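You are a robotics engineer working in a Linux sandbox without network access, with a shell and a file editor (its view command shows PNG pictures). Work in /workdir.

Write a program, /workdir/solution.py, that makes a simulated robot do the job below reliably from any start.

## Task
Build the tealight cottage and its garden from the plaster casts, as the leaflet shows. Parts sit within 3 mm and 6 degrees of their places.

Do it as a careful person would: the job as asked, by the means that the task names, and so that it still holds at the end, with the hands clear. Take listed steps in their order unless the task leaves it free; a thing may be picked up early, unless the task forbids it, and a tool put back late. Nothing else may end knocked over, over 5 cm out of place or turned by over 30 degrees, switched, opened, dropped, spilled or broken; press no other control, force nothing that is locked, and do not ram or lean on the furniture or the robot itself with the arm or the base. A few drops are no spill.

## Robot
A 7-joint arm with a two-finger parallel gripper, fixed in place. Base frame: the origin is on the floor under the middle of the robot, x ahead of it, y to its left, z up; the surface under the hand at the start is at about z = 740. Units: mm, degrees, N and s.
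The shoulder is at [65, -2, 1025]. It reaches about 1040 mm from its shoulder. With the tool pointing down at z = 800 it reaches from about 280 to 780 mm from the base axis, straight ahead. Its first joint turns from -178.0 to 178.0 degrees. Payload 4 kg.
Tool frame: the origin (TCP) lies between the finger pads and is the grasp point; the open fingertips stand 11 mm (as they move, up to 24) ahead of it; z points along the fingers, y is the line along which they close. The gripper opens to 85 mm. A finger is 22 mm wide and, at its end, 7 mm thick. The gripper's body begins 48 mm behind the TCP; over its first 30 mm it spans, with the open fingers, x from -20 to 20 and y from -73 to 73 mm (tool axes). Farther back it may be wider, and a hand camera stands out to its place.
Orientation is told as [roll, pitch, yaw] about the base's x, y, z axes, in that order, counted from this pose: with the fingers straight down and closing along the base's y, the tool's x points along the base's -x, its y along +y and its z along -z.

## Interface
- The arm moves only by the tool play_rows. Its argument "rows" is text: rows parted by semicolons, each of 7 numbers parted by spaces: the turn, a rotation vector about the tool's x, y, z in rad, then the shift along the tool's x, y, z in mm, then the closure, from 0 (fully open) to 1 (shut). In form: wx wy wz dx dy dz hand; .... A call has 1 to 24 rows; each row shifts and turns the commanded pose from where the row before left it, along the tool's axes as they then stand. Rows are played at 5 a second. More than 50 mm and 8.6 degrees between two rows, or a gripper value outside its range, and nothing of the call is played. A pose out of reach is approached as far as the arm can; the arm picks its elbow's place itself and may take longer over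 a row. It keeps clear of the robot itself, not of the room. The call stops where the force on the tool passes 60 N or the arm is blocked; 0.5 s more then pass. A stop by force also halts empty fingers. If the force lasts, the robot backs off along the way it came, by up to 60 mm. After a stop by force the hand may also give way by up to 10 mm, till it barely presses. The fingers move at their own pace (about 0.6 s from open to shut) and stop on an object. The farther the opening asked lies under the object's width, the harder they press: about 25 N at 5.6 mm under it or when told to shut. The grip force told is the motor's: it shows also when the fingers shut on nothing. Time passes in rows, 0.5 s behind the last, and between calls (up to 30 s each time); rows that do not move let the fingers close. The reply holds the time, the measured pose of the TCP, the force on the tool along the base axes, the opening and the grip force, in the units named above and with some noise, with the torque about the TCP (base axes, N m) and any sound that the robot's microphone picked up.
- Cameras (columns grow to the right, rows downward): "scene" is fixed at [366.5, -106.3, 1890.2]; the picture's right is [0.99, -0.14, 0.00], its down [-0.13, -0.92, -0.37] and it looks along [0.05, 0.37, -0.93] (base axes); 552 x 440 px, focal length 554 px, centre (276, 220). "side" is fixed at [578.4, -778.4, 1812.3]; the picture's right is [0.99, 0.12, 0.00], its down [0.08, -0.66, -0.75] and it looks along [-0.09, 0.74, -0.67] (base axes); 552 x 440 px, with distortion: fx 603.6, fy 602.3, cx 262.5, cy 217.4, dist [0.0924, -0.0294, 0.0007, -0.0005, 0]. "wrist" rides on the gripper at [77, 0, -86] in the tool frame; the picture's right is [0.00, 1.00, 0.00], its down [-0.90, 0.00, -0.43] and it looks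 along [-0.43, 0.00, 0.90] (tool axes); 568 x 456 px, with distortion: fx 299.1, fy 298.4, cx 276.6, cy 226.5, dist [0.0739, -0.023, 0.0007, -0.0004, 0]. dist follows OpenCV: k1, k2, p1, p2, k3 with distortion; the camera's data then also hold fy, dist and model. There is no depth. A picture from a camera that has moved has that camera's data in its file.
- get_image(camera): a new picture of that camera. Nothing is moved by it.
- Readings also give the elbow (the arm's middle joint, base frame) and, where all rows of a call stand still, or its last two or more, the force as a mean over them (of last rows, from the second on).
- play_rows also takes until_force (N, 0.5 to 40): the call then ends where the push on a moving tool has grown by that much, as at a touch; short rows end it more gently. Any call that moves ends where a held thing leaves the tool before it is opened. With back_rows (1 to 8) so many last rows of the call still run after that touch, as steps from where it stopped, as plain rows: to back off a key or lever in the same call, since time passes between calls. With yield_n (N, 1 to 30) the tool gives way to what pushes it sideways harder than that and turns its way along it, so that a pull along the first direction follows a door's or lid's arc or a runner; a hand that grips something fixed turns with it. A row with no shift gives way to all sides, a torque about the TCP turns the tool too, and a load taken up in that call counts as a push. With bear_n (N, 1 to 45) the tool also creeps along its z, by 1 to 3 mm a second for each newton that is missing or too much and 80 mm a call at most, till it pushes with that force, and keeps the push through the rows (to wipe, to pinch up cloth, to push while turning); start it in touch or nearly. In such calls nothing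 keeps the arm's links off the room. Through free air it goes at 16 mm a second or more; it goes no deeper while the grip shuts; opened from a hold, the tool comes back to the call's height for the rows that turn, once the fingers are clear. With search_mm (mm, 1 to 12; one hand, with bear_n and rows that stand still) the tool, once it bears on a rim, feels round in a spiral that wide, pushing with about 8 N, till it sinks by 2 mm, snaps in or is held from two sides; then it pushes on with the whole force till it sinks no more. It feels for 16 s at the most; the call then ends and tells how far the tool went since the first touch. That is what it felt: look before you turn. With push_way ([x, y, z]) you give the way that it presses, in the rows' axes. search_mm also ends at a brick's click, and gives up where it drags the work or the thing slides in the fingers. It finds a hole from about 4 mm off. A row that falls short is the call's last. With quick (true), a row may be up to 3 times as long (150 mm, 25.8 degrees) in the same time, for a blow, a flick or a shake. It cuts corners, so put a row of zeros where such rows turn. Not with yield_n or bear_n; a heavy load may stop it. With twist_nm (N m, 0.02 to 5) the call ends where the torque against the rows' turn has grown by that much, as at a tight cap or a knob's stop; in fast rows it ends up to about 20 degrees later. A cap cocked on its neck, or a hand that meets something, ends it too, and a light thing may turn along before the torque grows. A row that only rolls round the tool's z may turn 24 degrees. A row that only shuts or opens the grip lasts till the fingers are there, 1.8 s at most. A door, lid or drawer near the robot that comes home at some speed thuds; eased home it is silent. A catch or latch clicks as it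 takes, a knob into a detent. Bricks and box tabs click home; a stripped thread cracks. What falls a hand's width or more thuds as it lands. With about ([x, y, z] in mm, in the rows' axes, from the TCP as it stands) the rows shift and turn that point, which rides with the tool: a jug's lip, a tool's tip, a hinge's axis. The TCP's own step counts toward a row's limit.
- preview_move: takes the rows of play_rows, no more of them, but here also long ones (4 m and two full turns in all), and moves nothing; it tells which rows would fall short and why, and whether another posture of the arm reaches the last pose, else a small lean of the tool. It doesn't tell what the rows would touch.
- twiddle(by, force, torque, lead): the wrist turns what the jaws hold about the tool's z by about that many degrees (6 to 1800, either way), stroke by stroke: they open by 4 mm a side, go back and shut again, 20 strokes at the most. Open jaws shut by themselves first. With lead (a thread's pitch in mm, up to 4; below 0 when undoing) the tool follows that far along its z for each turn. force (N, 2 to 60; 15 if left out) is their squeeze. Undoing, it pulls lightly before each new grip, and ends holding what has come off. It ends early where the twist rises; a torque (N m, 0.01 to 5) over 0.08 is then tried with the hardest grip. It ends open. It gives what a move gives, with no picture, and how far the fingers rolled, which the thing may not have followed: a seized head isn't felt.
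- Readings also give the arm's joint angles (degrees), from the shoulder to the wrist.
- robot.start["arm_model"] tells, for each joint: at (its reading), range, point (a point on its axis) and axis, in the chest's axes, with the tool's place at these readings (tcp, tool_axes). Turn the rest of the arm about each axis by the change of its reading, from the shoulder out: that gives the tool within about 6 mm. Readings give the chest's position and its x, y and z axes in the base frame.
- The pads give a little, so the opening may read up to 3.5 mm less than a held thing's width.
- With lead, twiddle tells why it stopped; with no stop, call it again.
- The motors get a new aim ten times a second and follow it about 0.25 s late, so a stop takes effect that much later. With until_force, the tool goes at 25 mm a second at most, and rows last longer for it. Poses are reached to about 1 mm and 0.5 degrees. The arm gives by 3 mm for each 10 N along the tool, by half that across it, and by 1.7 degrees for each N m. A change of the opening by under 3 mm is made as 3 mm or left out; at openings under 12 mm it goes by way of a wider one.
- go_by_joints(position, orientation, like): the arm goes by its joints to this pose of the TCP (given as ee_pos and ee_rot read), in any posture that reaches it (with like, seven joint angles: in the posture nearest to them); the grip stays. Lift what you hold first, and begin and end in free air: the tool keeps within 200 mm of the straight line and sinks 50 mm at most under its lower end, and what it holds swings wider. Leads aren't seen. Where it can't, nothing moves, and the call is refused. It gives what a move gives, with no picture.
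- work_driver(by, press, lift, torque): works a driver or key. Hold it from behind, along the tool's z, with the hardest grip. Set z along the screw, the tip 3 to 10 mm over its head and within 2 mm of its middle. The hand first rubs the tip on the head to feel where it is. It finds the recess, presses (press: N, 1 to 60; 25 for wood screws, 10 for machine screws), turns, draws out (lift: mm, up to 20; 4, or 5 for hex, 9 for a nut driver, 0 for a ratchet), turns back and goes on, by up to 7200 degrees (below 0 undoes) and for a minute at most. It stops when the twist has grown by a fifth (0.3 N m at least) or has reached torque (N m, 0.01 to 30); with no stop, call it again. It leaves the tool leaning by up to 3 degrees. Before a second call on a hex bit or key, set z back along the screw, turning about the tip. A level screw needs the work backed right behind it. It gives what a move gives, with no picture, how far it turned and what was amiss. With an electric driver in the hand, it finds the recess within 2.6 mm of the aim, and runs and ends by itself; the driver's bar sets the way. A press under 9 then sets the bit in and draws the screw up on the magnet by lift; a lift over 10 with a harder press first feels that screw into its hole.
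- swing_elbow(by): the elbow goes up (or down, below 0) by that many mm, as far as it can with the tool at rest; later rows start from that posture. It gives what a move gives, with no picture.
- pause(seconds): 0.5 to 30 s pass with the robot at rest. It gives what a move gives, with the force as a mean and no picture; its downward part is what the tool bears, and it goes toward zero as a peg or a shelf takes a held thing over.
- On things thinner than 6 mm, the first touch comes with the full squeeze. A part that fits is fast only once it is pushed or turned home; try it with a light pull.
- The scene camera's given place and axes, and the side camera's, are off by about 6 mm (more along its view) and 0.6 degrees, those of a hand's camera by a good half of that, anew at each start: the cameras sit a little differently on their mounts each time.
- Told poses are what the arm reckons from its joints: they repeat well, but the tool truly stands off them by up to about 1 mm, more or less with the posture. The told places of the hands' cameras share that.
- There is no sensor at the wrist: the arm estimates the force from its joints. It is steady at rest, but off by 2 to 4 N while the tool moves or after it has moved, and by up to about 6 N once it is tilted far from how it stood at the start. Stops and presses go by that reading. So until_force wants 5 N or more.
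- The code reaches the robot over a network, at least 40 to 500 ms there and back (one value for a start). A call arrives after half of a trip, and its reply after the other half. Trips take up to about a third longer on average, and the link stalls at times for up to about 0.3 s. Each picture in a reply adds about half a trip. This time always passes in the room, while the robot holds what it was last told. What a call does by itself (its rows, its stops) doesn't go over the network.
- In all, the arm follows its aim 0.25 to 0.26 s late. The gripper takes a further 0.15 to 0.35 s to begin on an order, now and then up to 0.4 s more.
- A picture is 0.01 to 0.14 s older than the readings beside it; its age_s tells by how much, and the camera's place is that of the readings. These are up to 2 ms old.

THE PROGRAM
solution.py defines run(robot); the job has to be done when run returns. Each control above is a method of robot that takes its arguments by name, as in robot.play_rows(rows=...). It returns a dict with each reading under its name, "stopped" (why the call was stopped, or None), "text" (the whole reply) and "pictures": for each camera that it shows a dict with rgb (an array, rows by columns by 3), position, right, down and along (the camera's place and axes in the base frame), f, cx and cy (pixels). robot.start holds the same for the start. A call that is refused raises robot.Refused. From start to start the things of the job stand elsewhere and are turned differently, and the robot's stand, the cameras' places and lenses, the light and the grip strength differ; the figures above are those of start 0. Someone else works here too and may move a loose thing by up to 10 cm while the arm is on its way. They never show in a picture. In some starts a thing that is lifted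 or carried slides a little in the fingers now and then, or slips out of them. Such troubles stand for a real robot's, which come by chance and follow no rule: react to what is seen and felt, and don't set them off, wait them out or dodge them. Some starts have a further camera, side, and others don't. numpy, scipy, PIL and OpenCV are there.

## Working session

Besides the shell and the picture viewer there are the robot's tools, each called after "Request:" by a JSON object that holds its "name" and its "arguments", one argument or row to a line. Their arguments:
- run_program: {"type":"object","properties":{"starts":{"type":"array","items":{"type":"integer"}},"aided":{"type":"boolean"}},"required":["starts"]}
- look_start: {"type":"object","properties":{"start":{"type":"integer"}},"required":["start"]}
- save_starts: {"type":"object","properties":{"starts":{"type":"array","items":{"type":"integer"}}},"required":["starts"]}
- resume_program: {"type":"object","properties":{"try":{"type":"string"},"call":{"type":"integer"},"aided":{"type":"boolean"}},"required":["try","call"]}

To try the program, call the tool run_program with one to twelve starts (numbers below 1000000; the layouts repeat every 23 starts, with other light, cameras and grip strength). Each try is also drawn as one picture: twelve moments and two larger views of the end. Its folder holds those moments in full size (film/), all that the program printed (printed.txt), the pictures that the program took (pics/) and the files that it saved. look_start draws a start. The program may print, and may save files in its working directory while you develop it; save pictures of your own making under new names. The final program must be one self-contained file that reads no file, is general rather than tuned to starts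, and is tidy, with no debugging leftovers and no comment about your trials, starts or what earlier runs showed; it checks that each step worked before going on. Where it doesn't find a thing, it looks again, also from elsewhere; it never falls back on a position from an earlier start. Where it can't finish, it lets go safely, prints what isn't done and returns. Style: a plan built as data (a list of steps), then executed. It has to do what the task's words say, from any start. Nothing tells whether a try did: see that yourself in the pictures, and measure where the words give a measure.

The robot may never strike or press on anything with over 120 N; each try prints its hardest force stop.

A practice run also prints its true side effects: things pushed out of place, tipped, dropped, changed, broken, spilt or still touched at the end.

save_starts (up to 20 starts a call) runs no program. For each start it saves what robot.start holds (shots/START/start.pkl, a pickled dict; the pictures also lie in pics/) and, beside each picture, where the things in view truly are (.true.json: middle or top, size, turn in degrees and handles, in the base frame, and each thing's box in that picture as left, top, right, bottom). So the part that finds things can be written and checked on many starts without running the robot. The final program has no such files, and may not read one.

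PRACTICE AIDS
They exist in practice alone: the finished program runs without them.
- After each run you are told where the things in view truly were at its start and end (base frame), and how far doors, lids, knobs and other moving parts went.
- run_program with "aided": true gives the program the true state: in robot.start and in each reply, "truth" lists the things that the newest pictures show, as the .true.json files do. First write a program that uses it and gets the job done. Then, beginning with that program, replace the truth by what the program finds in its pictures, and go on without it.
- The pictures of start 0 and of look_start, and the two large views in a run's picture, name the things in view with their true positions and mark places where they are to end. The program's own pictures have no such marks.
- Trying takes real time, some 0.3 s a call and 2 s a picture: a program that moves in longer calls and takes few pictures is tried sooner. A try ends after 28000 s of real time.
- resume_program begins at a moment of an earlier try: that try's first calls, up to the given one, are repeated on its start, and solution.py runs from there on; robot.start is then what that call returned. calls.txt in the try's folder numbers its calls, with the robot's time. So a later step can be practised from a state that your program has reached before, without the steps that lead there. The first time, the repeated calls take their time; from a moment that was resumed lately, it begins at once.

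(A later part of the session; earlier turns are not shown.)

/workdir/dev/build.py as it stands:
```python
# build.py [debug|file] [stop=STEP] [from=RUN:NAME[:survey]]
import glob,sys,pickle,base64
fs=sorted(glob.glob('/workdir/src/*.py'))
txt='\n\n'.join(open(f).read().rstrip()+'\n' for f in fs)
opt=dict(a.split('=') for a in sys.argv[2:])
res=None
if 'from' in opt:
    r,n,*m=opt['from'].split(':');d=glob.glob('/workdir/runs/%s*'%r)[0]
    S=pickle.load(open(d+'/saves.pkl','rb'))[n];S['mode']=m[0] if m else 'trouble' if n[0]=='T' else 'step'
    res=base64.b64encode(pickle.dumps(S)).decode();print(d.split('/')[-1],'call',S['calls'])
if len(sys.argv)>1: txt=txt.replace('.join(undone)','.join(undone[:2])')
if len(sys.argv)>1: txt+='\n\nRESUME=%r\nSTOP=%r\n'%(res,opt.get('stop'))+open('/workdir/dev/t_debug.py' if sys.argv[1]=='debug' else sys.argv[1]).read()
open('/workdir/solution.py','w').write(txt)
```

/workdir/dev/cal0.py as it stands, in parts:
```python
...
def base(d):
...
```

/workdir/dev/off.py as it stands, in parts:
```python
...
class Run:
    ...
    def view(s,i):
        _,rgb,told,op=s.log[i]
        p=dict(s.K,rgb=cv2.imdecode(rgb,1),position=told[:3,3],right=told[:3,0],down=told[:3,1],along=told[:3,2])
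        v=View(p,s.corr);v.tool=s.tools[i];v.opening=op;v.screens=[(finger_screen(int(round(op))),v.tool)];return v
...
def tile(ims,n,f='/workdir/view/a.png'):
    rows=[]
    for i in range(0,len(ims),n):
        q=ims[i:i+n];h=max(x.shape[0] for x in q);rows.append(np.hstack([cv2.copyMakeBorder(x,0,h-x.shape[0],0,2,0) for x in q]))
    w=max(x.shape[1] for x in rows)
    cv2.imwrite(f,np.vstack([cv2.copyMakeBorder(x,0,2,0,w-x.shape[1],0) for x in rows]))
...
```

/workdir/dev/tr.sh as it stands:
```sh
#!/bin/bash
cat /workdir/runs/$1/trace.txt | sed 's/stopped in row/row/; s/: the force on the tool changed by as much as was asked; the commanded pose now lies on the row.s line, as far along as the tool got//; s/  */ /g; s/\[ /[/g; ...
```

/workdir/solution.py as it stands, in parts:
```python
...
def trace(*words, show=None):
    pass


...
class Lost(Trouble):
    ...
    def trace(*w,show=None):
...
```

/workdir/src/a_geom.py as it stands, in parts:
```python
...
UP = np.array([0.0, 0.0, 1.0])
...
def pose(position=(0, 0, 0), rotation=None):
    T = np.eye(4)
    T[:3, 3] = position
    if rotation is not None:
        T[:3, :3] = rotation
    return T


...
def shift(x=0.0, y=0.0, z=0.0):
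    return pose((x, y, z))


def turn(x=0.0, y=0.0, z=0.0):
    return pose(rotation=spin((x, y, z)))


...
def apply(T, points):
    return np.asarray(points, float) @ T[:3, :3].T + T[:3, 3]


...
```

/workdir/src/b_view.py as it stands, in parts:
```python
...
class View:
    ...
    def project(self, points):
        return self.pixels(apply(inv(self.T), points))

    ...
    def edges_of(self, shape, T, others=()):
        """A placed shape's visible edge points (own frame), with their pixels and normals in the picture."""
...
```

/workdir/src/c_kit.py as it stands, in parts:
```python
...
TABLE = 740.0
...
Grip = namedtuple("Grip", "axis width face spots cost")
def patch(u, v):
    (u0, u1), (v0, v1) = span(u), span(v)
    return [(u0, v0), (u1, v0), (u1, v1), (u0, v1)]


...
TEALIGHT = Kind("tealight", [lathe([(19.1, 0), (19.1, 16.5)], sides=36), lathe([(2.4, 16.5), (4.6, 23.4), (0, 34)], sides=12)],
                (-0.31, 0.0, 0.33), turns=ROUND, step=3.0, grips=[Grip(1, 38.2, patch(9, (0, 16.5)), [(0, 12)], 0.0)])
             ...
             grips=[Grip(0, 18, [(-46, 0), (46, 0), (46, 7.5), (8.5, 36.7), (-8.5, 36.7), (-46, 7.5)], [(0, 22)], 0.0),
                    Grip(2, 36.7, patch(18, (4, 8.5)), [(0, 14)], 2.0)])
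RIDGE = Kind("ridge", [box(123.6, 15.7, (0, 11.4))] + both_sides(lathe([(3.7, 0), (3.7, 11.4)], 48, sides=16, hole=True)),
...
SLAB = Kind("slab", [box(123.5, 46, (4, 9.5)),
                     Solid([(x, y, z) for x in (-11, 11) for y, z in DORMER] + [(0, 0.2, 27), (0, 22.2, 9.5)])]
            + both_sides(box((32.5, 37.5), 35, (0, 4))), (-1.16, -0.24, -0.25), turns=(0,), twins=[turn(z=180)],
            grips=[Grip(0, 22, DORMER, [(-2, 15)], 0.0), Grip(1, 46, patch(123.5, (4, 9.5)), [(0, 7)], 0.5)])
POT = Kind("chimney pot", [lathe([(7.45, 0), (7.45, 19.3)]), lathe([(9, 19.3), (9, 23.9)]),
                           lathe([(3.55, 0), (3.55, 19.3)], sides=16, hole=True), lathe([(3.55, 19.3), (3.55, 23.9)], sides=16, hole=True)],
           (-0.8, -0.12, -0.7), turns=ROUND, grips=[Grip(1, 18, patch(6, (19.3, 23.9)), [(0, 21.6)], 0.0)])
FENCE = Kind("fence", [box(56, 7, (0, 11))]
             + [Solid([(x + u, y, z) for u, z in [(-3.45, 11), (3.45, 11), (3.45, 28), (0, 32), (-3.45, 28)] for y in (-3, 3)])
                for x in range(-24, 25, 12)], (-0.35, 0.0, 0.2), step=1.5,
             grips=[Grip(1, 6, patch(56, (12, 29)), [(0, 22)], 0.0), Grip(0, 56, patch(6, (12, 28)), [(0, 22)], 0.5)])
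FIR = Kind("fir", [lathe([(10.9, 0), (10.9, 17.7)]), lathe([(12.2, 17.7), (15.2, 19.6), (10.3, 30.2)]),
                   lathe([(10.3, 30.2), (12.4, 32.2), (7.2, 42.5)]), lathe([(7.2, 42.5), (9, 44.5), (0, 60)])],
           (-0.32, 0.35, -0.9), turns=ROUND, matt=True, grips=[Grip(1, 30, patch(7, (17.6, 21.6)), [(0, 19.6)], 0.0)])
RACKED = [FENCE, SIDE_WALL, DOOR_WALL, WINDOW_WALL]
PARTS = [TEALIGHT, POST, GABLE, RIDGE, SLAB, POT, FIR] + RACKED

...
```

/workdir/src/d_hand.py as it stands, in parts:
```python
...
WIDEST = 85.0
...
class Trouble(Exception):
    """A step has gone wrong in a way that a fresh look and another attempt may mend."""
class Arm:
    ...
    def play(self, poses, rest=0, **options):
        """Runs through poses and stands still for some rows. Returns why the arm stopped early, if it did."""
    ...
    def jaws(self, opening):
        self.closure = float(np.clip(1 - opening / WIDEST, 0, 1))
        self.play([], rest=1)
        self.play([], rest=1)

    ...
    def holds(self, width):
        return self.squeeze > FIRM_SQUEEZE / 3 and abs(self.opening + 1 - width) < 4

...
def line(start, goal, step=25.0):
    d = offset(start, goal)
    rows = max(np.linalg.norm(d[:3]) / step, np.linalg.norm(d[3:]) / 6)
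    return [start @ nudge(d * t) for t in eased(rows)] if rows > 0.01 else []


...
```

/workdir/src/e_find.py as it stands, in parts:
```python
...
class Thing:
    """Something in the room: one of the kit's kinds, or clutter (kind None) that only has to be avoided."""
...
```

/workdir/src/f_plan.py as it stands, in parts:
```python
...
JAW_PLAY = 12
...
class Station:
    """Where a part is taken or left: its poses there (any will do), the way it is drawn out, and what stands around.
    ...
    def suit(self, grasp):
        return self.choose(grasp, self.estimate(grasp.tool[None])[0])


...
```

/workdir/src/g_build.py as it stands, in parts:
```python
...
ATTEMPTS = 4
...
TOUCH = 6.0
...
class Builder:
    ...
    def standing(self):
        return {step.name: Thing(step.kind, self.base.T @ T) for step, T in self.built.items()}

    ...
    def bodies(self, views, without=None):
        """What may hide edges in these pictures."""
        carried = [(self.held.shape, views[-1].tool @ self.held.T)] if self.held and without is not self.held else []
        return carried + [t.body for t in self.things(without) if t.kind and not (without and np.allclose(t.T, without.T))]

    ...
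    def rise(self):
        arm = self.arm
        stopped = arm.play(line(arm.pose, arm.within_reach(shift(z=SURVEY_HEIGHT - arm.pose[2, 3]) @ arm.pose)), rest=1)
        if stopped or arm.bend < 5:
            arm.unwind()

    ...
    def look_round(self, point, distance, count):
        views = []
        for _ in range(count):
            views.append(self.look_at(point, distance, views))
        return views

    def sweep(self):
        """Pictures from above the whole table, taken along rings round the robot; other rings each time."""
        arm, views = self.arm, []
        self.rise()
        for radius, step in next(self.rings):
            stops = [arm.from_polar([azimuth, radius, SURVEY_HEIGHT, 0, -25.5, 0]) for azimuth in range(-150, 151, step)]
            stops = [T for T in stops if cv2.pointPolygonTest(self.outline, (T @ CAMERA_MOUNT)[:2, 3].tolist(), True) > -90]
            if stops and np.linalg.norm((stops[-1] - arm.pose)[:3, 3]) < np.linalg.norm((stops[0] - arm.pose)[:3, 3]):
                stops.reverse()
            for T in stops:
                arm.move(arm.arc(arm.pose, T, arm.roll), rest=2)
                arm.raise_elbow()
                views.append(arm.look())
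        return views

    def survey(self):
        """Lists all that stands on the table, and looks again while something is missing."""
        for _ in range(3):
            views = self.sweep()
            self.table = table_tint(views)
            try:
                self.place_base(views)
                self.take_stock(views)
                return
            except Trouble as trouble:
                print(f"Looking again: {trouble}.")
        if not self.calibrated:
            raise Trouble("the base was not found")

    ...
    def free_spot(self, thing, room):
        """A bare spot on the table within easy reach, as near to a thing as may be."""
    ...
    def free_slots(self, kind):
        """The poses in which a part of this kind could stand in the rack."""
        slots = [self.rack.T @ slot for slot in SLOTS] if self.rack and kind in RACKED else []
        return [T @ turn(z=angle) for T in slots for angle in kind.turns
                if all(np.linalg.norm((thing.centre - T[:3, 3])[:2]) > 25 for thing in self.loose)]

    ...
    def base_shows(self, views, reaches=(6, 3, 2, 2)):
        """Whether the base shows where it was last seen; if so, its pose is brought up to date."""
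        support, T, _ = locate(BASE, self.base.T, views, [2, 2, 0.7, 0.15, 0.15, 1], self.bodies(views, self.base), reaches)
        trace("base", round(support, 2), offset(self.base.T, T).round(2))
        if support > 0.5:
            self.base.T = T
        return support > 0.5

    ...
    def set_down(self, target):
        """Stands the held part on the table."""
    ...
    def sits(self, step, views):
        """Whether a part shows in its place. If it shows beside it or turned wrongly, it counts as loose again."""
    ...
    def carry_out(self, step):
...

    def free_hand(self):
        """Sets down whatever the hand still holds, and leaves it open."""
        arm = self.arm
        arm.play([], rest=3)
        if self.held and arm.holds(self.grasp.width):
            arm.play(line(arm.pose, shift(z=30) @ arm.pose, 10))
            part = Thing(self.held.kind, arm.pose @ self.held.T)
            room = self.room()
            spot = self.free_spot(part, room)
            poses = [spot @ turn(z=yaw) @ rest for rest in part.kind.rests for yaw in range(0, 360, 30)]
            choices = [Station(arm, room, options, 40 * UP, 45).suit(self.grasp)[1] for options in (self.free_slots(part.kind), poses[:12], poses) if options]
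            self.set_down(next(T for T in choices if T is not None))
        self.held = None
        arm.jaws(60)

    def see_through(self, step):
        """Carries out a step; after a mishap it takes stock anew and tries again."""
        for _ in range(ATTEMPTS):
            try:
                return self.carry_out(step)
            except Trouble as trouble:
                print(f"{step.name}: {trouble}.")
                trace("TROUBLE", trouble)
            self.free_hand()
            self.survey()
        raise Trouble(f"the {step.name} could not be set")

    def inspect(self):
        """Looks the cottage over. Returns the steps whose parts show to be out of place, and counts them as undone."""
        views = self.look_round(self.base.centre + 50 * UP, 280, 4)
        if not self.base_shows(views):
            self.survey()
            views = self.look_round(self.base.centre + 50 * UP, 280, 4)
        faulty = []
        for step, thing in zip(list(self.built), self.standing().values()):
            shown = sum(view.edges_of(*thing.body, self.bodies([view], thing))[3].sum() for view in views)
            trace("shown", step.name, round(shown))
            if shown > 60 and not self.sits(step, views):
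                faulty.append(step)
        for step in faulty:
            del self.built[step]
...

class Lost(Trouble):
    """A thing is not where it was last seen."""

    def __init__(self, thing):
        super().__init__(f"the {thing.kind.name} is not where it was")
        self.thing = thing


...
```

Request:
{"name": "run_program", "arguments": {
  "starts": [8,10,12,13,14,15,16,17]
}}

```text
start 8: the program ran to its end; ended at 1114 s after 582 calls; force stops 0; side effects: none; picture: runs/027_start8/film.png
truly, at the start (base frame, mm): garden base middle [502.0, 338.0, 748.0], turned 44.0 degrees; battery tealight middle [544.0, 166.0, 757.0], turned -51.0 degrees; corner post middle [460.0, 621.0, 776.0], turned 1.0 degrees; corner post middle [206.0, 660.0, 776.0], turned 129.0 degrees; corner post middle [121.0, 519.0, 776.0], turned -134.0 degrees; corner post middle [167.0, 503.0, 776.0], turned -147.0 degrees; picket fence middle [266.0, 322.0, 764.0], turned -26.0 degrees; picket fence middle [283.0, 358.0, 764.0], turned -26.0 degrees; side wall middle [300.0, 394.0, 776.0], turned -26.0 degrees; side wall middle [318.0, 430.0, 776.0], turned -26.0 degrees; door wall middle [335.0, 466.0, 776.0], turned -26.0 degrees; window wall middle [352.0, 503.0, 776.0], turned -26.0 degrees; cottage gable middle [225.0, 564.0, 770.0], turned -129.0 degrees; roof slab middle [751.0, -103.0, 754.0], turned -131.0 degrees; chimney pot middle [662.0, -27.0, 752.0], turned 71.0 degrees; potted fir middle [720.0, 132.0, 769.0], turned -104.0 degrees
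truly, at the end (base frame, mm): garden base middle [502.0, 338.0, 748.0], turned 44.0 degrees; battery tealight middle [486.0, 355.0, 767.0], turned -52.0 degrees; corner post middle [429.0, 345.0, 783.0], turned -45.0 degrees; corner post middle [542.0, 365.0, 783.0], turned 134.0 degrees; corner post middle [498.0, 412.0, 783.0], turned -136.0 degrees; corner post middle [473.0, 298.0, 783.0], turned 44.0 degrees; picket fence middle [580.0, 321.0, 764.0], turned -137.0 degrees; picket fence middle [516.0, 260.0, 764.0], turned -136.0 degrees; side wall middle [520.0, 388.0, 784.0], turned 134.0 degrees; side wall middle [451.0, 321.0, 784.0], turned 134.0 degrees; door wall middle [508.0, 332.0, 784.0], turned -136.0 degrees; window wall middle [463.0, 378.0, 784.0], turned -136.0 degrees; cottage gable middle [451.0, 322.0, 842.0], turned -136.0 degrees; roof slab middle [462.0, 379.0, 842.0], turned -136.0 degrees; chimney pot middle [451.0, 322.0, 873.0], turned 71.0 degrees; potted fir middle [469.0, 261.0, 777.0], turned -17.0 degrees
The cottage and its garden are built.
built 20 N 17.6 presses 20

start 10: the program ran to its end; ended at 1194 s after 723 calls; force stops 0; side effects: none; picture: runs/027_start10/film.png
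truly, at the start (base frame, mm): garden base middle [459.0, 218.0, 748.0], turned -134.0 degrees; battery tealight middle [669.0, 166.0, 757.0], turned 0.0 degrees; corner post middle [183.0, 358.0, 776.0], turned 169.0 degrees; corner post middle [290.0, 237.0, 776.0], turned 48.0 degrees; corner post middle [301.0, 141.0, 776.0], turned -141.0 degrees; corner post middle [312.0, 548.0, 776.0], turned 34.0 degrees; picket fence middle [241.0, 298.0, 764.0], turned -46.0 degrees; picket fence middle [269.0, 326.0, 764.0], turned -46.0 degrees; side wall middle [298.0, 354.0, 776.0], turned -46.0 degrees; side wall middle [326.0, 382.0, 776.0], turned -46.0 degrees; door wall middle [355.0, 410.0, 776.0], turned -46.0 degrees; window wall middle [384.0, 438.0, 776.0], turned -46.0 degrees; cottage gable middle [189.0, 604.0, 770.0], turned -21.0 degrees; roof slab middle [509.0, -51.0, 754.0], turned 135.0 degrees; chimney pot middle [739.0, 71.0, 752.0], turned -117.0 degrees; potted fir middle [749.0, 141.0, 769.0], turned -23.0 degrees
truly, at the end (base frame, mm): garden base middle [459.0, 218.0, 748.0], turned -134.0 degrees; battery tealight middle [476.0, 202.0, 767.0], turned 6.0 degrees; corner post middle [419.0, 190.0, 783.0], turned -45.0 degrees; corner post middle [464.0, 145.0, 783.0], turned 45.0 degrees; corner post middle [532.0, 213.0, 783.0], turned 136.0 degrees; corner post middle [486.0, 258.0, 783.0], turned -135.0 degrees; picket fence middle [381.0, 233.0, 764.0], turned 45.0 degrees; picket fence middle [442.0, 296.0, 764.0], turned 46.0 degrees; side wall middle [441.0, 167.0, 784.0], turned -44.0 degrees; side wall middle [509.0, 235.0, 784.0], turned -45.0 degrees; door wall middle [452.0, 224.0, 784.0], turned 45.0 degrees; window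 wall middle [498.0, 179.0, 784.0], turned 45.0 degrees; cottage gable middle [442.0, 167.0, 842.0], turned 46.0 degrees; roof slab middle [451.0, 225.0, 842.0], turned -135.0 degrees; chimney pot middle [510.0, 236.0, 873.0], turned -116.0 degrees; potted fir middle [381.0, 185.0, 777.0], turned -19.0 degrees
tealight: the tealight is not where it was.
The cottage and its garden are built.
built 20 N 28.6 presses 20

start 12: the program ran to its end; ended at 1046 s after 605 calls; force stops 0; side effects: none; picture: runs/027_start12/film.png
truly, at the start (base frame, mm): garden base middle [416.0, 208.0, 748.0], turned -104.0 degrees; battery tealight middle [622.0, 141.0, 757.0], turned 26.0 degrees; corner post middle [367.0, 536.0, 776.0], turned -6.0 degrees; corner post middle [0.0, 462.0, 776.0], turned 136.0 degrees; corner post middle [109.0, 379.0, 776.0], turned -85.0 degrees; corner post middle [543.0, 341.0, 776.0], turned -55.0 degrees; picket fence middle [235.0, 302.0, 764.0], turned -39.0 degrees; picket fence middle [260.0, 333.0, 764.0], turned -39.0 degrees; side wall middle [286.0, 364.0, 776.0], turned -39.0 degrees; side wall middle [311.0, 395.0, 776.0], turned -39.0 degrees; door wall middle [337.0, 426.0, 776.0], turned -39.0 degrees; window wall middle [362.0, 457.0, 776.0], turned -39.0 degrees; cottage gable middle [140.0, 614.0, 770.0], turned 64.0 degrees; roof slab middle [523.0, 26.0, 754.0], turned 87.0 degrees; chimney pot middle [773.0, 8.0, 752.0], turned -130.0 degrees; potted fir middle [621.0, 280.0, 769.0], turned -176.0 degrees
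truly, at the end (base frame, mm): garden base middle [416.0, 208.0, 748.0], turned -104.0 degrees; battery tealight middle [439.0, 202.0, 767.0], turned 27.0 degrees; corner post middle [458.0, 148.0, 783.0], turned 76.0 degrees; corner post middle [419.0, 256.0, 783.0], turned -104.0 degrees; corner post middle [482.0, 241.0, 783.0], turned 166.0 degrees; corner post middle [396.0, 163.0, 783.0], turned -14.0 degrees; picket fence middle [341.0, 181.0, 764.0], turned 76.0 degrees; picket fence middle [362.0, 266.0, 764.0], turned 76.0 degrees; side wall middle [427.0, 156.0, 784.0], turned 166.0 degrees; side wall middle [450.0, 249.0, 784.0], turned 166.0 degrees; door wall middle [408.0, 210.0, 784.0], turned 76.0 degrees; window wall middle [470.0, 194.0, 784.0], turned 76.0 degrees; cottage gable middle [427.0, 156.0, 842.0], turned 76.0 degrees; roof slab middle [406.0, 210.0, 842.0], turned -104.0 degrees; chimney pot middle [427.0, 155.0, 873.0], turned -128.0 degrees; potted fir middle [404.0, 291.0, 777.0], turned 171.0 degrees
The cottage and its garden are built.
built 20 N 18.4 presses 20

start 13: the program ran to its end; ended at 1359 s after 661 calls; force stops 0; side effects: none; picture: runs/027_start13/film.png
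truly, at the start (base frame, mm): garden base middle [433.0, 443.0, 748.0], turned -51.0 degrees; battery tealight middle [382.0, 630.0, 757.0], turned -172.0 degrees; corner post middle [234.0, 842.0, 776.0], turned 88.0 degrees; corner post middle [111.0, 563.0, 776.0], turned 24.0 degrees; corner post middle [80.0, 699.0, 776.0], turned 31.0 degrees; corner post middle [458.0, 605.0, 776.0], turned -42.0 degrees; picket fence middle [169.0, 461.0, 764.0], turned -52.0 degrees; picket fence middle [200.0, 486.0, 764.0], turned -52.0 degrees; side wall middle [232.0, 510.0, 776.0], turned -52.0 degrees; side wall middle [263.0, 535.0, 776.0], turned -52.0 degrees; door wall middle [295.0, 559.0, 776.0], turned -52.0 degrees; window wall middle [326.0, 584.0, 776.0], turned -52.0 degrees; cottage gable middle [147.0, 628.0, 770.0], turned 24.0 degrees; roof slab middle [395.0, 248.0, 754.0], turned -71.0 degrees; chimney pot middle [745.0, 117.0, 752.0], turned 142.0 degrees; potted fir middle [775.0, 280.0, 769.0], turned -160.0 degrees
truly, at the end (base frame, mm): garden base middle [433.0, 443.0, 748.0], turned -51.0 degrees; battery tealight middle [452.0, 458.0, 767.0], turned -177.0 degrees; corner post middle [446.0, 515.0, 783.0], turned -141.0 degrees; corner post middle [396.0, 475.0, 783.0], turned -51.0 degrees; corner post middle [457.0, 400.0, 783.0], turned 39.0 degrees; corner post middle [506.0, 441.0, 783.0], turned 130.0 degrees; picket fence middle [409.0, 367.0, 764.0], turned -51.0 degrees; picket fence middle [354.0, 435.0, 764.0], turned -51.0 degrees; side wall middle [482.0, 420.0, 784.0], turned -141.0 degrees; side wall middle [421.0, 494.0, 784.0], turned 39.0 degrees; door wall middle [427.0, 437.0, 784.0], turned -51.0 degrees; window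 wall middle [476.0, 478.0, 784.0], turned -51.0 degrees; cottage gable middle [421.0, 495.0, 842.0], turned -51.0 degrees; roof slab middle [426.0, 436.0, 842.0], turned -51.0 degrees; chimney pot middle [421.0, 495.0, 873.0], turned 136.0 degrees; potted fir middle [457.0, 361.0, 777.0], turned -30.0 degrees
The cottage and its garden are built.
built 20 N 31.3 presses 20

start 14: the program ran to its end; ended at 1113 s after 606 calls; force stops 0; side effects: none; picture: runs/027_start14/film.png
truly, at the start (base frame, mm): garden base middle [391.0, 327.0, 748.0], turned -43.0 degrees; battery tealight middle [475.0, 428.0, 757.0], turned -130.0 degrees; corner post middle [384.0, 592.0, 776.0], turned 154.0 degrees; corner post middle [136.0, 510.0, 776.0], turned 59.0 degrees; corner post middle [102.0, 603.0, 776.0], turned 17.0 degrees; corner post middle [223.0, 285.0, 776.0], turned -59.0 degrees; picket fence middle [207.0, 390.0, 764.0], turned -33.0 degrees; picket fence middle [229.0, 424.0, 764.0], turned -33.0 degrees; side wall middle [251.0, 457.0, 776.0], turned -33.0 degrees; side wall middle [273.0, 491.0, 776.0], turned -33.0 degrees; door wall middle [295.0, 524.0, 776.0], turned -33.0 degrees; window wall middle [317.0, 558.0, 776.0], turned -33.0 degrees; cottage gable middle [58.0, 488.0, 770.0], turned 27.0 degrees; roof slab middle [455.0, 100.0, 754.0], turned 130.0 degrees; chimney pot middle [544.0, -67.0, 752.0], turned -153.0 degrees; potted fir middle [641.0, 78.0, 769.0], turned 85.0 degrees
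truly, at the end (base frame, mm): garden base middle [391.0, 327.0, 748.0], turned -43.0 degrees; battery tealight middle [407.0, 343.0, 767.0], turned -129.0 degrees; corner post middle [420.0, 287.0, 783.0], turned 46.0 degrees; corner post middle [349.0, 353.0, 783.0], turned -43.0 degrees; corner post middle [464.0, 334.0, 783.0], turned 137.0 degrees; corner post middle [394.0, 400.0, 783.0], turned -133.0 degrees; picket fence middle [378.0, 248.0, 764.0], turned 137.0 degrees; picket fence middle [313.0, 308.0, 764.0], turned -42.0 degrees; side wall middle [441.0, 311.0, 784.0], turned 47.0 degrees; side wall middle [372.0, 377.0, 784.0], turned -133.0 degrees; door wall middle [384.0, 320.0, 784.0], turned -43.0 degrees; window wall middle [429.0, 367.0, 784.0], turned -43.0 degrees; cottage gable middle [372.0, 377.0, 842.0], turned -43.0 degrees; roof slab middle [384.0, 319.0, 842.0], turned -43.0 degrees; chimney pot middle [372.0, 377.0, 873.0], turned -149.0 degrees; potted fir middle [425.0, 250.0, 777.0], turned 89.0 degrees
The cottage and its garden are built.
built 20 N 15.0 presses 20

start 15: the program ran to its end; ended at 1433 s after 689 calls; force stops 0; side effects: none; picture: runs/027_start15/film.png
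truly, at the start (base frame, mm): garden base middle [405.0, 330.0, 748.0], turned 41.0 degrees; battery tealight middle [508.0, 81.0, 757.0], turned 115.0 degrees; corner post middle [25.0, 666.0, 776.0], turned -51.0 degrees; corner post middle [167.0, 622.0, 776.0], turned -86.0 degrees; corner post middle [192.0, 678.0, 776.0], turned 28.0 degrees; corner post middle [342.0, 467.0, 776.0], turned 103.0 degrees; picket fence middle [134.0, 406.0, 764.0], turned -39.0 degrees; picket fence middle [160.0, 437.0, 764.0], turned -39.0 degrees; side wall middle [185.0, 468.0, 776.0], turned -39.0 degrees; side wall middle [210.0, 499.0, 776.0], turned -39.0 degrees; door wall middle [236.0, 530.0, 776.0], turned -39.0 degrees; window wall middle [261.0, 561.0, 776.0], turned -39.0 degrees; cottage gable middle [250.0, 293.0, 770.0], turned -135.0 degrees; roof slab middle [643.0, -30.0, 754.0], turned -150.0 degrees; chimney pot middle [437.0, 156.0, 752.0], turned 149.0 degrees; potted fir middle [615.0, 164.0, 769.0], turned -74.0 degrees
truly, at the end (base frame, mm): garden base middle [405.0, 330.0, 748.0], turned 41.0 degrees; battery tealight middle [389.0, 347.0, 767.0], turned 125.0 degrees; corner post middle [374.0, 291.0, 783.0], turned 41.0 degrees; corner post middle [405.0, 402.0, 783.0], turned -140.0 degrees; corner post middle [447.0, 354.0, 783.0], turned 131.0 degrees; corner post middle [332.0, 340.0, 783.0], turned -48.0 degrees; picket fence middle [481.0, 307.0, 764.0], turned -140.0 degrees; picket fence middle [415.0, 250.0, 764.0], turned -139.0 degrees; side wall middle [426.0, 378.0, 784.0], turned -49.0 degrees; side wall middle [353.0, 315.0, 784.0], turned -49.0 degrees; door wall middle [410.0, 323.0, 784.0], turned -139.0 degrees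; window wall middle [369.0, 371.0, 784.0], turned 41.0 degrees; cottage gable middle [353.0, 316.0, 842.0], turned -139.0 degrees; roof slab middle [368.0, 373.0, 842.0], turned -139.0 degrees; chimney pot middle [426.0, 379.0, 873.0], turned 145.0 degrees; potted fir middle [485.0, 356.0, 777.0], turned -80.0 degrees
tealight: the tealight is not where it was.
The cottage and its garden are built.
built 20 N 23.0 presses 20

start 16: the program ran to its end; ended at 1096 s after 659 calls; force stops 0; side effects: none; picture: runs/027_start16/film.png
truly, at the start (base frame, mm): garden base middle [387.0, 411.0, 748.0], turned -49.0 degrees; battery tealight middle [536.0, 49.0, 757.0], turned 118.0 degrees; corner post middle [380.0, 628.0, 776.0], turned 158.0 degrees; corner post middle [216.0, 307.0, 776.0], turned -177.0 degrees; corner post middle [78.0, 626.0, 776.0], turned 88.0 degrees; corner post middle [121.0, 710.0, 776.0], turned -154.0 degrees; picket fence middle [108.0, 457.0, 764.0], turned -46.0 degrees; picket fence middle [136.0, 485.0, 764.0], turned -46.0 degrees; side wall middle [165.0, 513.0, 776.0], turned -46.0 degrees; side wall middle [193.0, 541.0, 776.0], turned -46.0 degrees; door wall middle [222.0, 569.0, 776.0], turned -46.0 degrees; window wall middle [250.0, 597.0, 776.0], turned -46.0 degrees; cottage gable middle [3.0, 556.0, 770.0], turned -151.0 degrees; roof slab middle [438.0, 140.0, 754.0], turned -39.0 degrees; chimney pot middle [541.0, 172.0, 752.0], turned 105.0 degrees; potted fir middle [338.0, 208.0, 769.0], turned 70.0 degrees
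truly, at the end (base frame, mm): garden base middle [387.0, 411.0, 748.0], turned -49.0 degrees; battery tealight middle [405.0, 426.0, 767.0], turned 112.0 degrees; corner post middle [398.0, 484.0, 783.0], turned -140.0 degrees; corner post middle [411.0, 369.0, 783.0], turned 41.0 degrees; corner post middle [349.0, 442.0, 783.0], turned -50.0 degrees; corner post middle [460.0, 410.0, 783.0], turned 130.0 degrees; picket fence middle [365.0, 334.0, 764.0], turned 131.0 degrees; picket fence middle [307.0, 401.0, 764.0], turned 130.0 degrees; side wall middle [373.0, 463.0, 784.0], turned -139.0 degrees; side wall middle [436.0, 389.0, 784.0], turned 41.0 degrees; door wall middle [380.0, 405.0, 784.0], turned -49.0 degrees; window wall middle [429.0, 447.0, 784.0], turned -50.0 degrees; cottage gable middle [374.0, 462.0, 842.0], turned 131.0 degrees; roof slab middle [380.0, 404.0, 842.0], turned -49.0 degrees; chimney pot middle [436.0, 390.0, 873.0], turned 101.0 degrees; potted fir middle [413.0, 330.0, 777.0], turned 20.0 degrees
The cottage and its garden are built.
built 20 N 24.4 presses 20

start 17: the program ran to its end; ended at 1200 s after 684 calls; force stops 0; side effects: none; picture: runs/027_start17/film.png
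truly, at the start (base frame, mm): garden base middle [452.0, 225.0, 748.0], turned -133.0 degrees; battery tealight middle [669.0, 271.0, 757.0], turned -16.0 degrees; corner post middle [286.0, 450.0, 776.0], turned -14.0 degrees; corner post middle [519.0, 355.0, 776.0], turned -107.0 degrees; corner post middle [600.0, 305.0, 776.0], turned -88.0 degrees; corner post middle [504.0, 482.0, 776.0], turned -29.0 degrees; picket fence middle [282.0, 289.0, 764.0], turned -43.0 degrees; picket fence middle [309.0, 318.0, 764.0], turned -43.0 degrees; side wall middle [336.0, 348.0, 776.0], turned -43.0 degrees; side wall middle [363.0, 377.0, 776.0], turned -43.0 degrees; door wall middle [391.0, 406.0, 776.0], turned -43.0 degrees; window wall middle [418.0, 435.0, 776.0], turned -43.0 degrees; cottage gable middle [233.0, 259.0, 770.0], turned 44.0 degrees; roof slab middle [563.0, 21.0, 754.0], turned 105.0 degrees; chimney pot middle [776.0, 3.0, 752.0], turned 89.0 degrees; potted fir middle [653.0, -88.0, 769.0], turned -14.0 degrees
truly, at the end (base frame, mm): garden base middle [452.0, 225.0, 748.0], turned -133.0 degrees; battery tealight middle [469.0, 209.0, 767.0], turned -14.0 degrees; corner post middle [459.0, 152.0, 783.0], turned 46.0 degrees; corner post middle [525.0, 223.0, 783.0], turned 137.0 degrees; corner post middle [478.0, 266.0, 783.0], turned -133.0 degrees; corner post middle [412.0, 196.0, 783.0], turned -43.0 degrees; picket fence middle [373.0, 238.0, 764.0], turned 47.0 degrees; picket fence middle [433.0, 303.0, 764.0], turned 47.0 degrees; side wall middle [436.0, 175.0, 784.0], turned -43.0 degrees; side wall middle [501.0, 245.0, 784.0], turned -43.0 degrees; door wall middle [445.0, 231.0, 784.0], turned 47.0 degrees; window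 wall middle [492.0, 188.0, 784.0], turned 47.0 degrees; cottage gable middle [436.0, 175.0, 842.0], turned 47.0 degrees; roof slab middle [444.0, 232.0, 842.0], turned -133.0 degrees; chimney pot middle [501.0, 245.0, 873.0], turned 91.0 degrees; potted fir middle [374.0, 191.0, 777.0], turned -12.0 degrees
left chimney pot: the chimney pot is not where it was.
The cottage and its garden are built.
built 20 N 21.6 presses 20
```

```bash
cd /workdir; ls runs/027_start10/film | head -30; python3 - <<'E'
p='dev/build.py';s=open(p).read()
s=s.replace("open('/workdir/solution.py','w')","""if len(sys.argv)==1:
    import re
    txt=txt.replace('\\n\\ndef trace(*words, show=None):\\n    pass\\n','')
    txt=re.sub(r'^ *trace\\(.*\\n','',txt,flags=re.M);compile(txt,'solution.py','exec');assert 'trace' not in txt
open('/workdir/solution.py','w')""")
open(p,'w').write(s)
E
python3 dev/build.py; cp solution.py dev/good_027.py
```

```text
00_0s.png
01_38s.png
02_76s.png
03_131s.png
04_190s.png
05_275s.png
06_426s.png
07_591s.png
08_771s.png
09_906s.png
10_1062s.png
11_1194s.png
```

View /workdir/runs/027_start10/film.png

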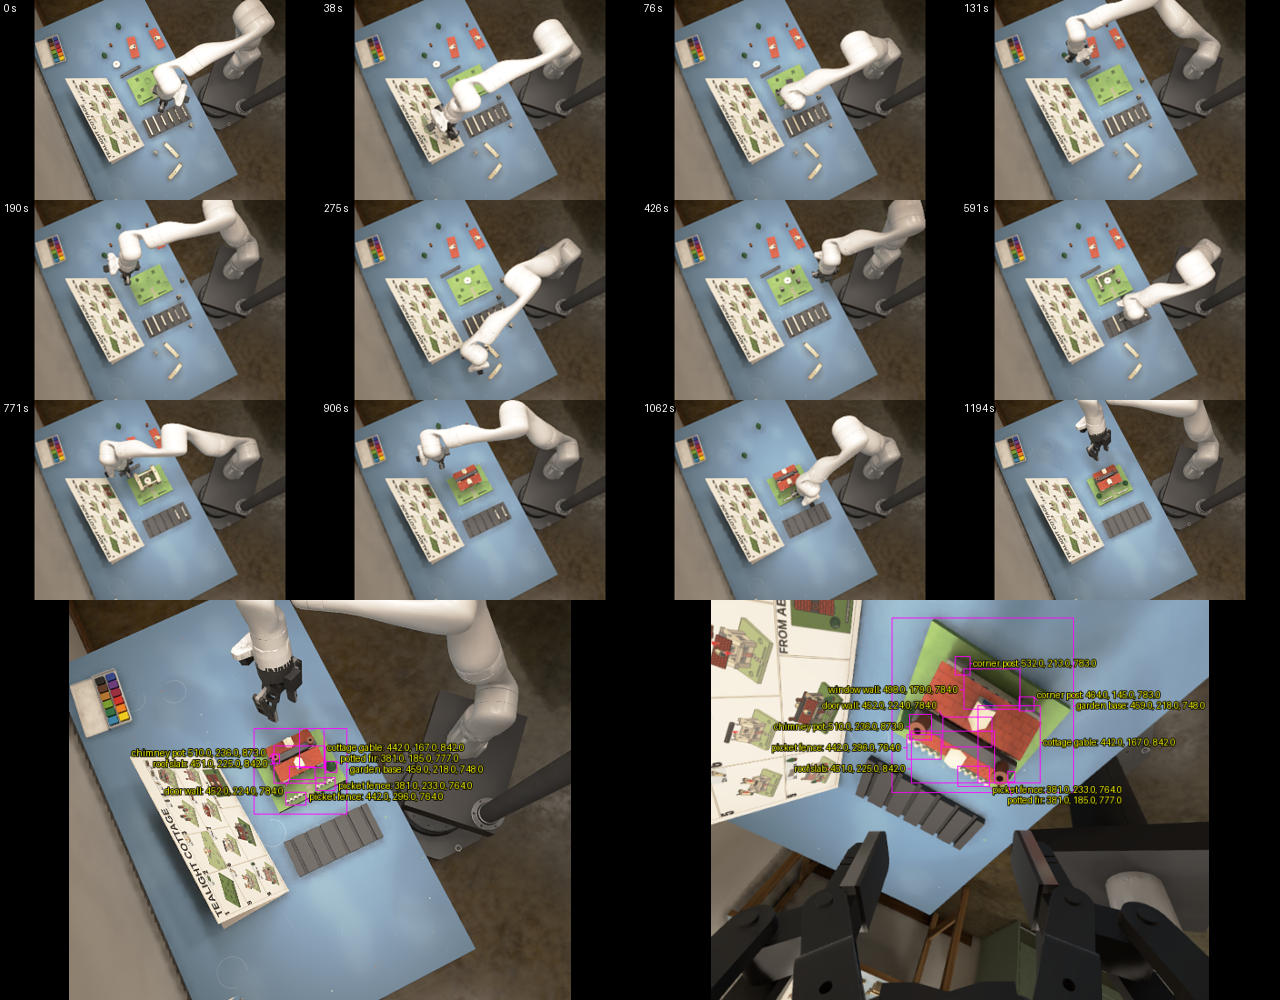

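```bash
cd /workdir; cat > /tmp/a.py <<'E'
exec(open('dev/off.py').read())
ims=[]
for r in ('027_start10','027_start16'):
    R=Run(r);c=apply(R.saves['right fir']['base'][1],(0,0,55))
    for i in range(len(R.log)-4,len(R.log)):
        v=R.view(i);u=v.project(c[None])[0].astype(int);x,y=np.clip(u-125,0,(318,206))
        ims.append(cv2.resize(np.clip((v.rgb[y:y+250,x:x+250,::-1]/255.)**.75*255,0,255).astype('uint8'),None,fx=1.4,fy=1.4,interpolation=cv2.INTER_CUBIC))
tile(ims,4)
E
python3 /tmp/a.py; for r in 8 10 12 13 14 15 16 17; do dev/tr.sh 027_start$r | awk '/^shown/{f=1} f&&/verify/{n++; for(i=1;i<=NF;i++) if($i~/^[01]\.[0-9]+$/){ if(!m||$i<m){m=$i;w=$0}; break}} END{print n,substr(w,1,90)}'; done
```

```text
11 [258/187] verify right gable 0.71 [-0.78 0.35 2.09 1.18 0.39 0.59] [39.]
11 [283/220] verify left gable 0.71 [-0.12 -0.28 0.19 0.57 -0.25 -0.25] [42.]
11 [243/190] verify left gable 0.65 [0.71 0.09 1.29 0.02 -0.44 0.13] [32.]
11 [256/190] verify left gable 0.68 [0.31 0.73 0.02 1.23 0.13 -0.34] [29.]
11 [265/190] verify right fence 0.6 [-0.01 0.32 0.04 -0.31 0.02 -0.47] [28.]
11 [277/214] verify right gable 0.63 [-0.11 0.55 -0.37 1.7 0.25 -0.32] [29.]
11 [263/195] verify left gable 0.61 [0.2 -0.37 1.73 -0.88 0.05 -0.23] [19.]
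11 [274/213] verify right gable 0.69 [-0.54 0.35 0.33 0.64 0.1 0.15] [39.]
```

View /workdir/view/a.png

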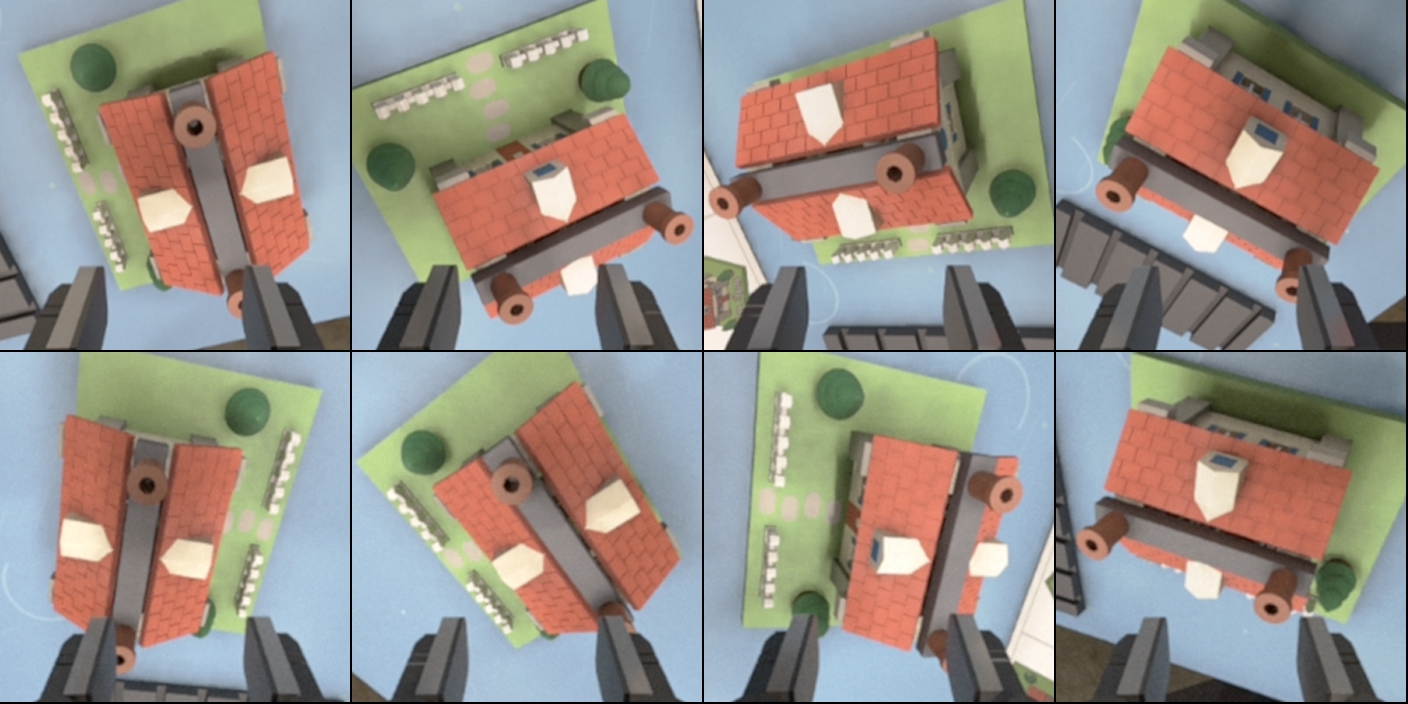

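```bash
cd /workdir; python3 - <<'E'
p='src/c_kit.py';s=open(p).read()
s=s.replace("""                    Grip(2, 36.7, patch(18, (4, 8.5)), [(0, 14)], 2.0)])""","""                    Grip(1, 5.9, patch(3, (39, 56)), [(0, 47)], 2.5)])""")
s=s.replace("PARTS = [TEALIGHT","OUTERMOST = [SLAB, POT, FENCE, FIR]\nPARTS = [TEALIGHT")
open(p,'w').write(s)
p='src/g_build.py';s=open(p).read()
old=s[s.index("    def free_hand("):s.index("class Lost(")]
s=s.replace(old,'''    def free_hand(self):
        """Sets down whatever the hand still holds, and leaves it open."""
        arm = self.arm
        arm.play([], rest=3)
        if self.held and arm.holds(self.grasp.width):
            arm.play(line(arm.pose, shift(z=30) @ arm.pose, 10))
            kind, room = self.held.kind, self.room()
            part = Thing(kind, arm.pose @ self.held.T)
            spot = self.free_spot(part, room)
            poses = [spot @ turn(z=yaw) @ rest for rest in kind.rests for yaw in range(0, 360, 30)]
            choices = [Station(arm, room, options, 40 * UP, 45).suit(self.grasp)[1] for options in (self.free_slots(kind), poses[:12], poses) if options]
            as_held = pose(spot[:3, 3] - apply(pose(rotation=part.T[:3, :3]), kind.shape.corners).min(0) * UP, part.T[:3, :3])
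            with contextlib.suppress(Trouble):
                self.set_down(next((T for T in choices if T is not None), as_held))
        if self.held and arm.holds(self.grasp.width):
            arm.play(line(arm.pose, shift(z=TABLE - arm.pose[2, 3]) @ arm.pose, 5), until_force=TOUCH)
        self.held = None
        arm.jaws(min(arm.opening + JAW_PLAY, WIDEST))

    def see_through(self, step):
        """Carries out a step; after a mishap it takes stock anew and tries again."""
        for attempt in range(ATTEMPTS):
            try:
                if attempt:
                    self.free_hand()
                    self.survey()
                return self.carry_out(step)
            except (Trouble, self.robot.Refused) as trouble:
                print(f"{step.name}: {trouble}.")
                trace("TROUBLE", trouble)
        raise Trouble(f"the {step.name} could not be set")

    def inspect(self):
        """Looks the cottage over. Returns the steps whose parts show to be out of place, and counts them as undone.

        The outermost parts tell of those that they cover and rest on.
        """
        views = self.look_round(self.base.centre + 50 * UP, 280, 4)
        if not self.base_shows(views):
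            self.survey()
            views = self.look_round(self.base.centre + 50 * UP, 280, 4)
        faulty = []
        for step, thing in zip(list(self.built), self.standing().values()):
            shown = sum(view.edges_of(*thing.body, self.bodies([view], thing))[3].sum() for view in views)
            trace("shown", step.name, round(shown))
            if step.kind in OUTERMOST and shown > 40 and not self.sits(step, views):
                faulty.append(step)
        for step in faulty:
            del self.built[step]
        return faulty

    def retire(self):
        """Frees the hand and lifts it clear of the work."""
        for action in (self.free_hand, self.rise):
            with contextlib.suppress(Trouble, self.robot.Refused):
                action()


''')
s=s.replace("    except Trouble as trouble:\n        print(f\"Stopping","    except (Trouble, robot.Refused) as trouble:\n        print(f\"Stopping")
s=s.replace('''        arm, views = self.arm, []
        self.rise()
''','''        arm, views = self.arm, []
        self.rise()
        arm.jaws(WIDEST)
''')
open(p,'w').write(s)
E
python3 dev/build.py debug
```

```text
(no output)
```

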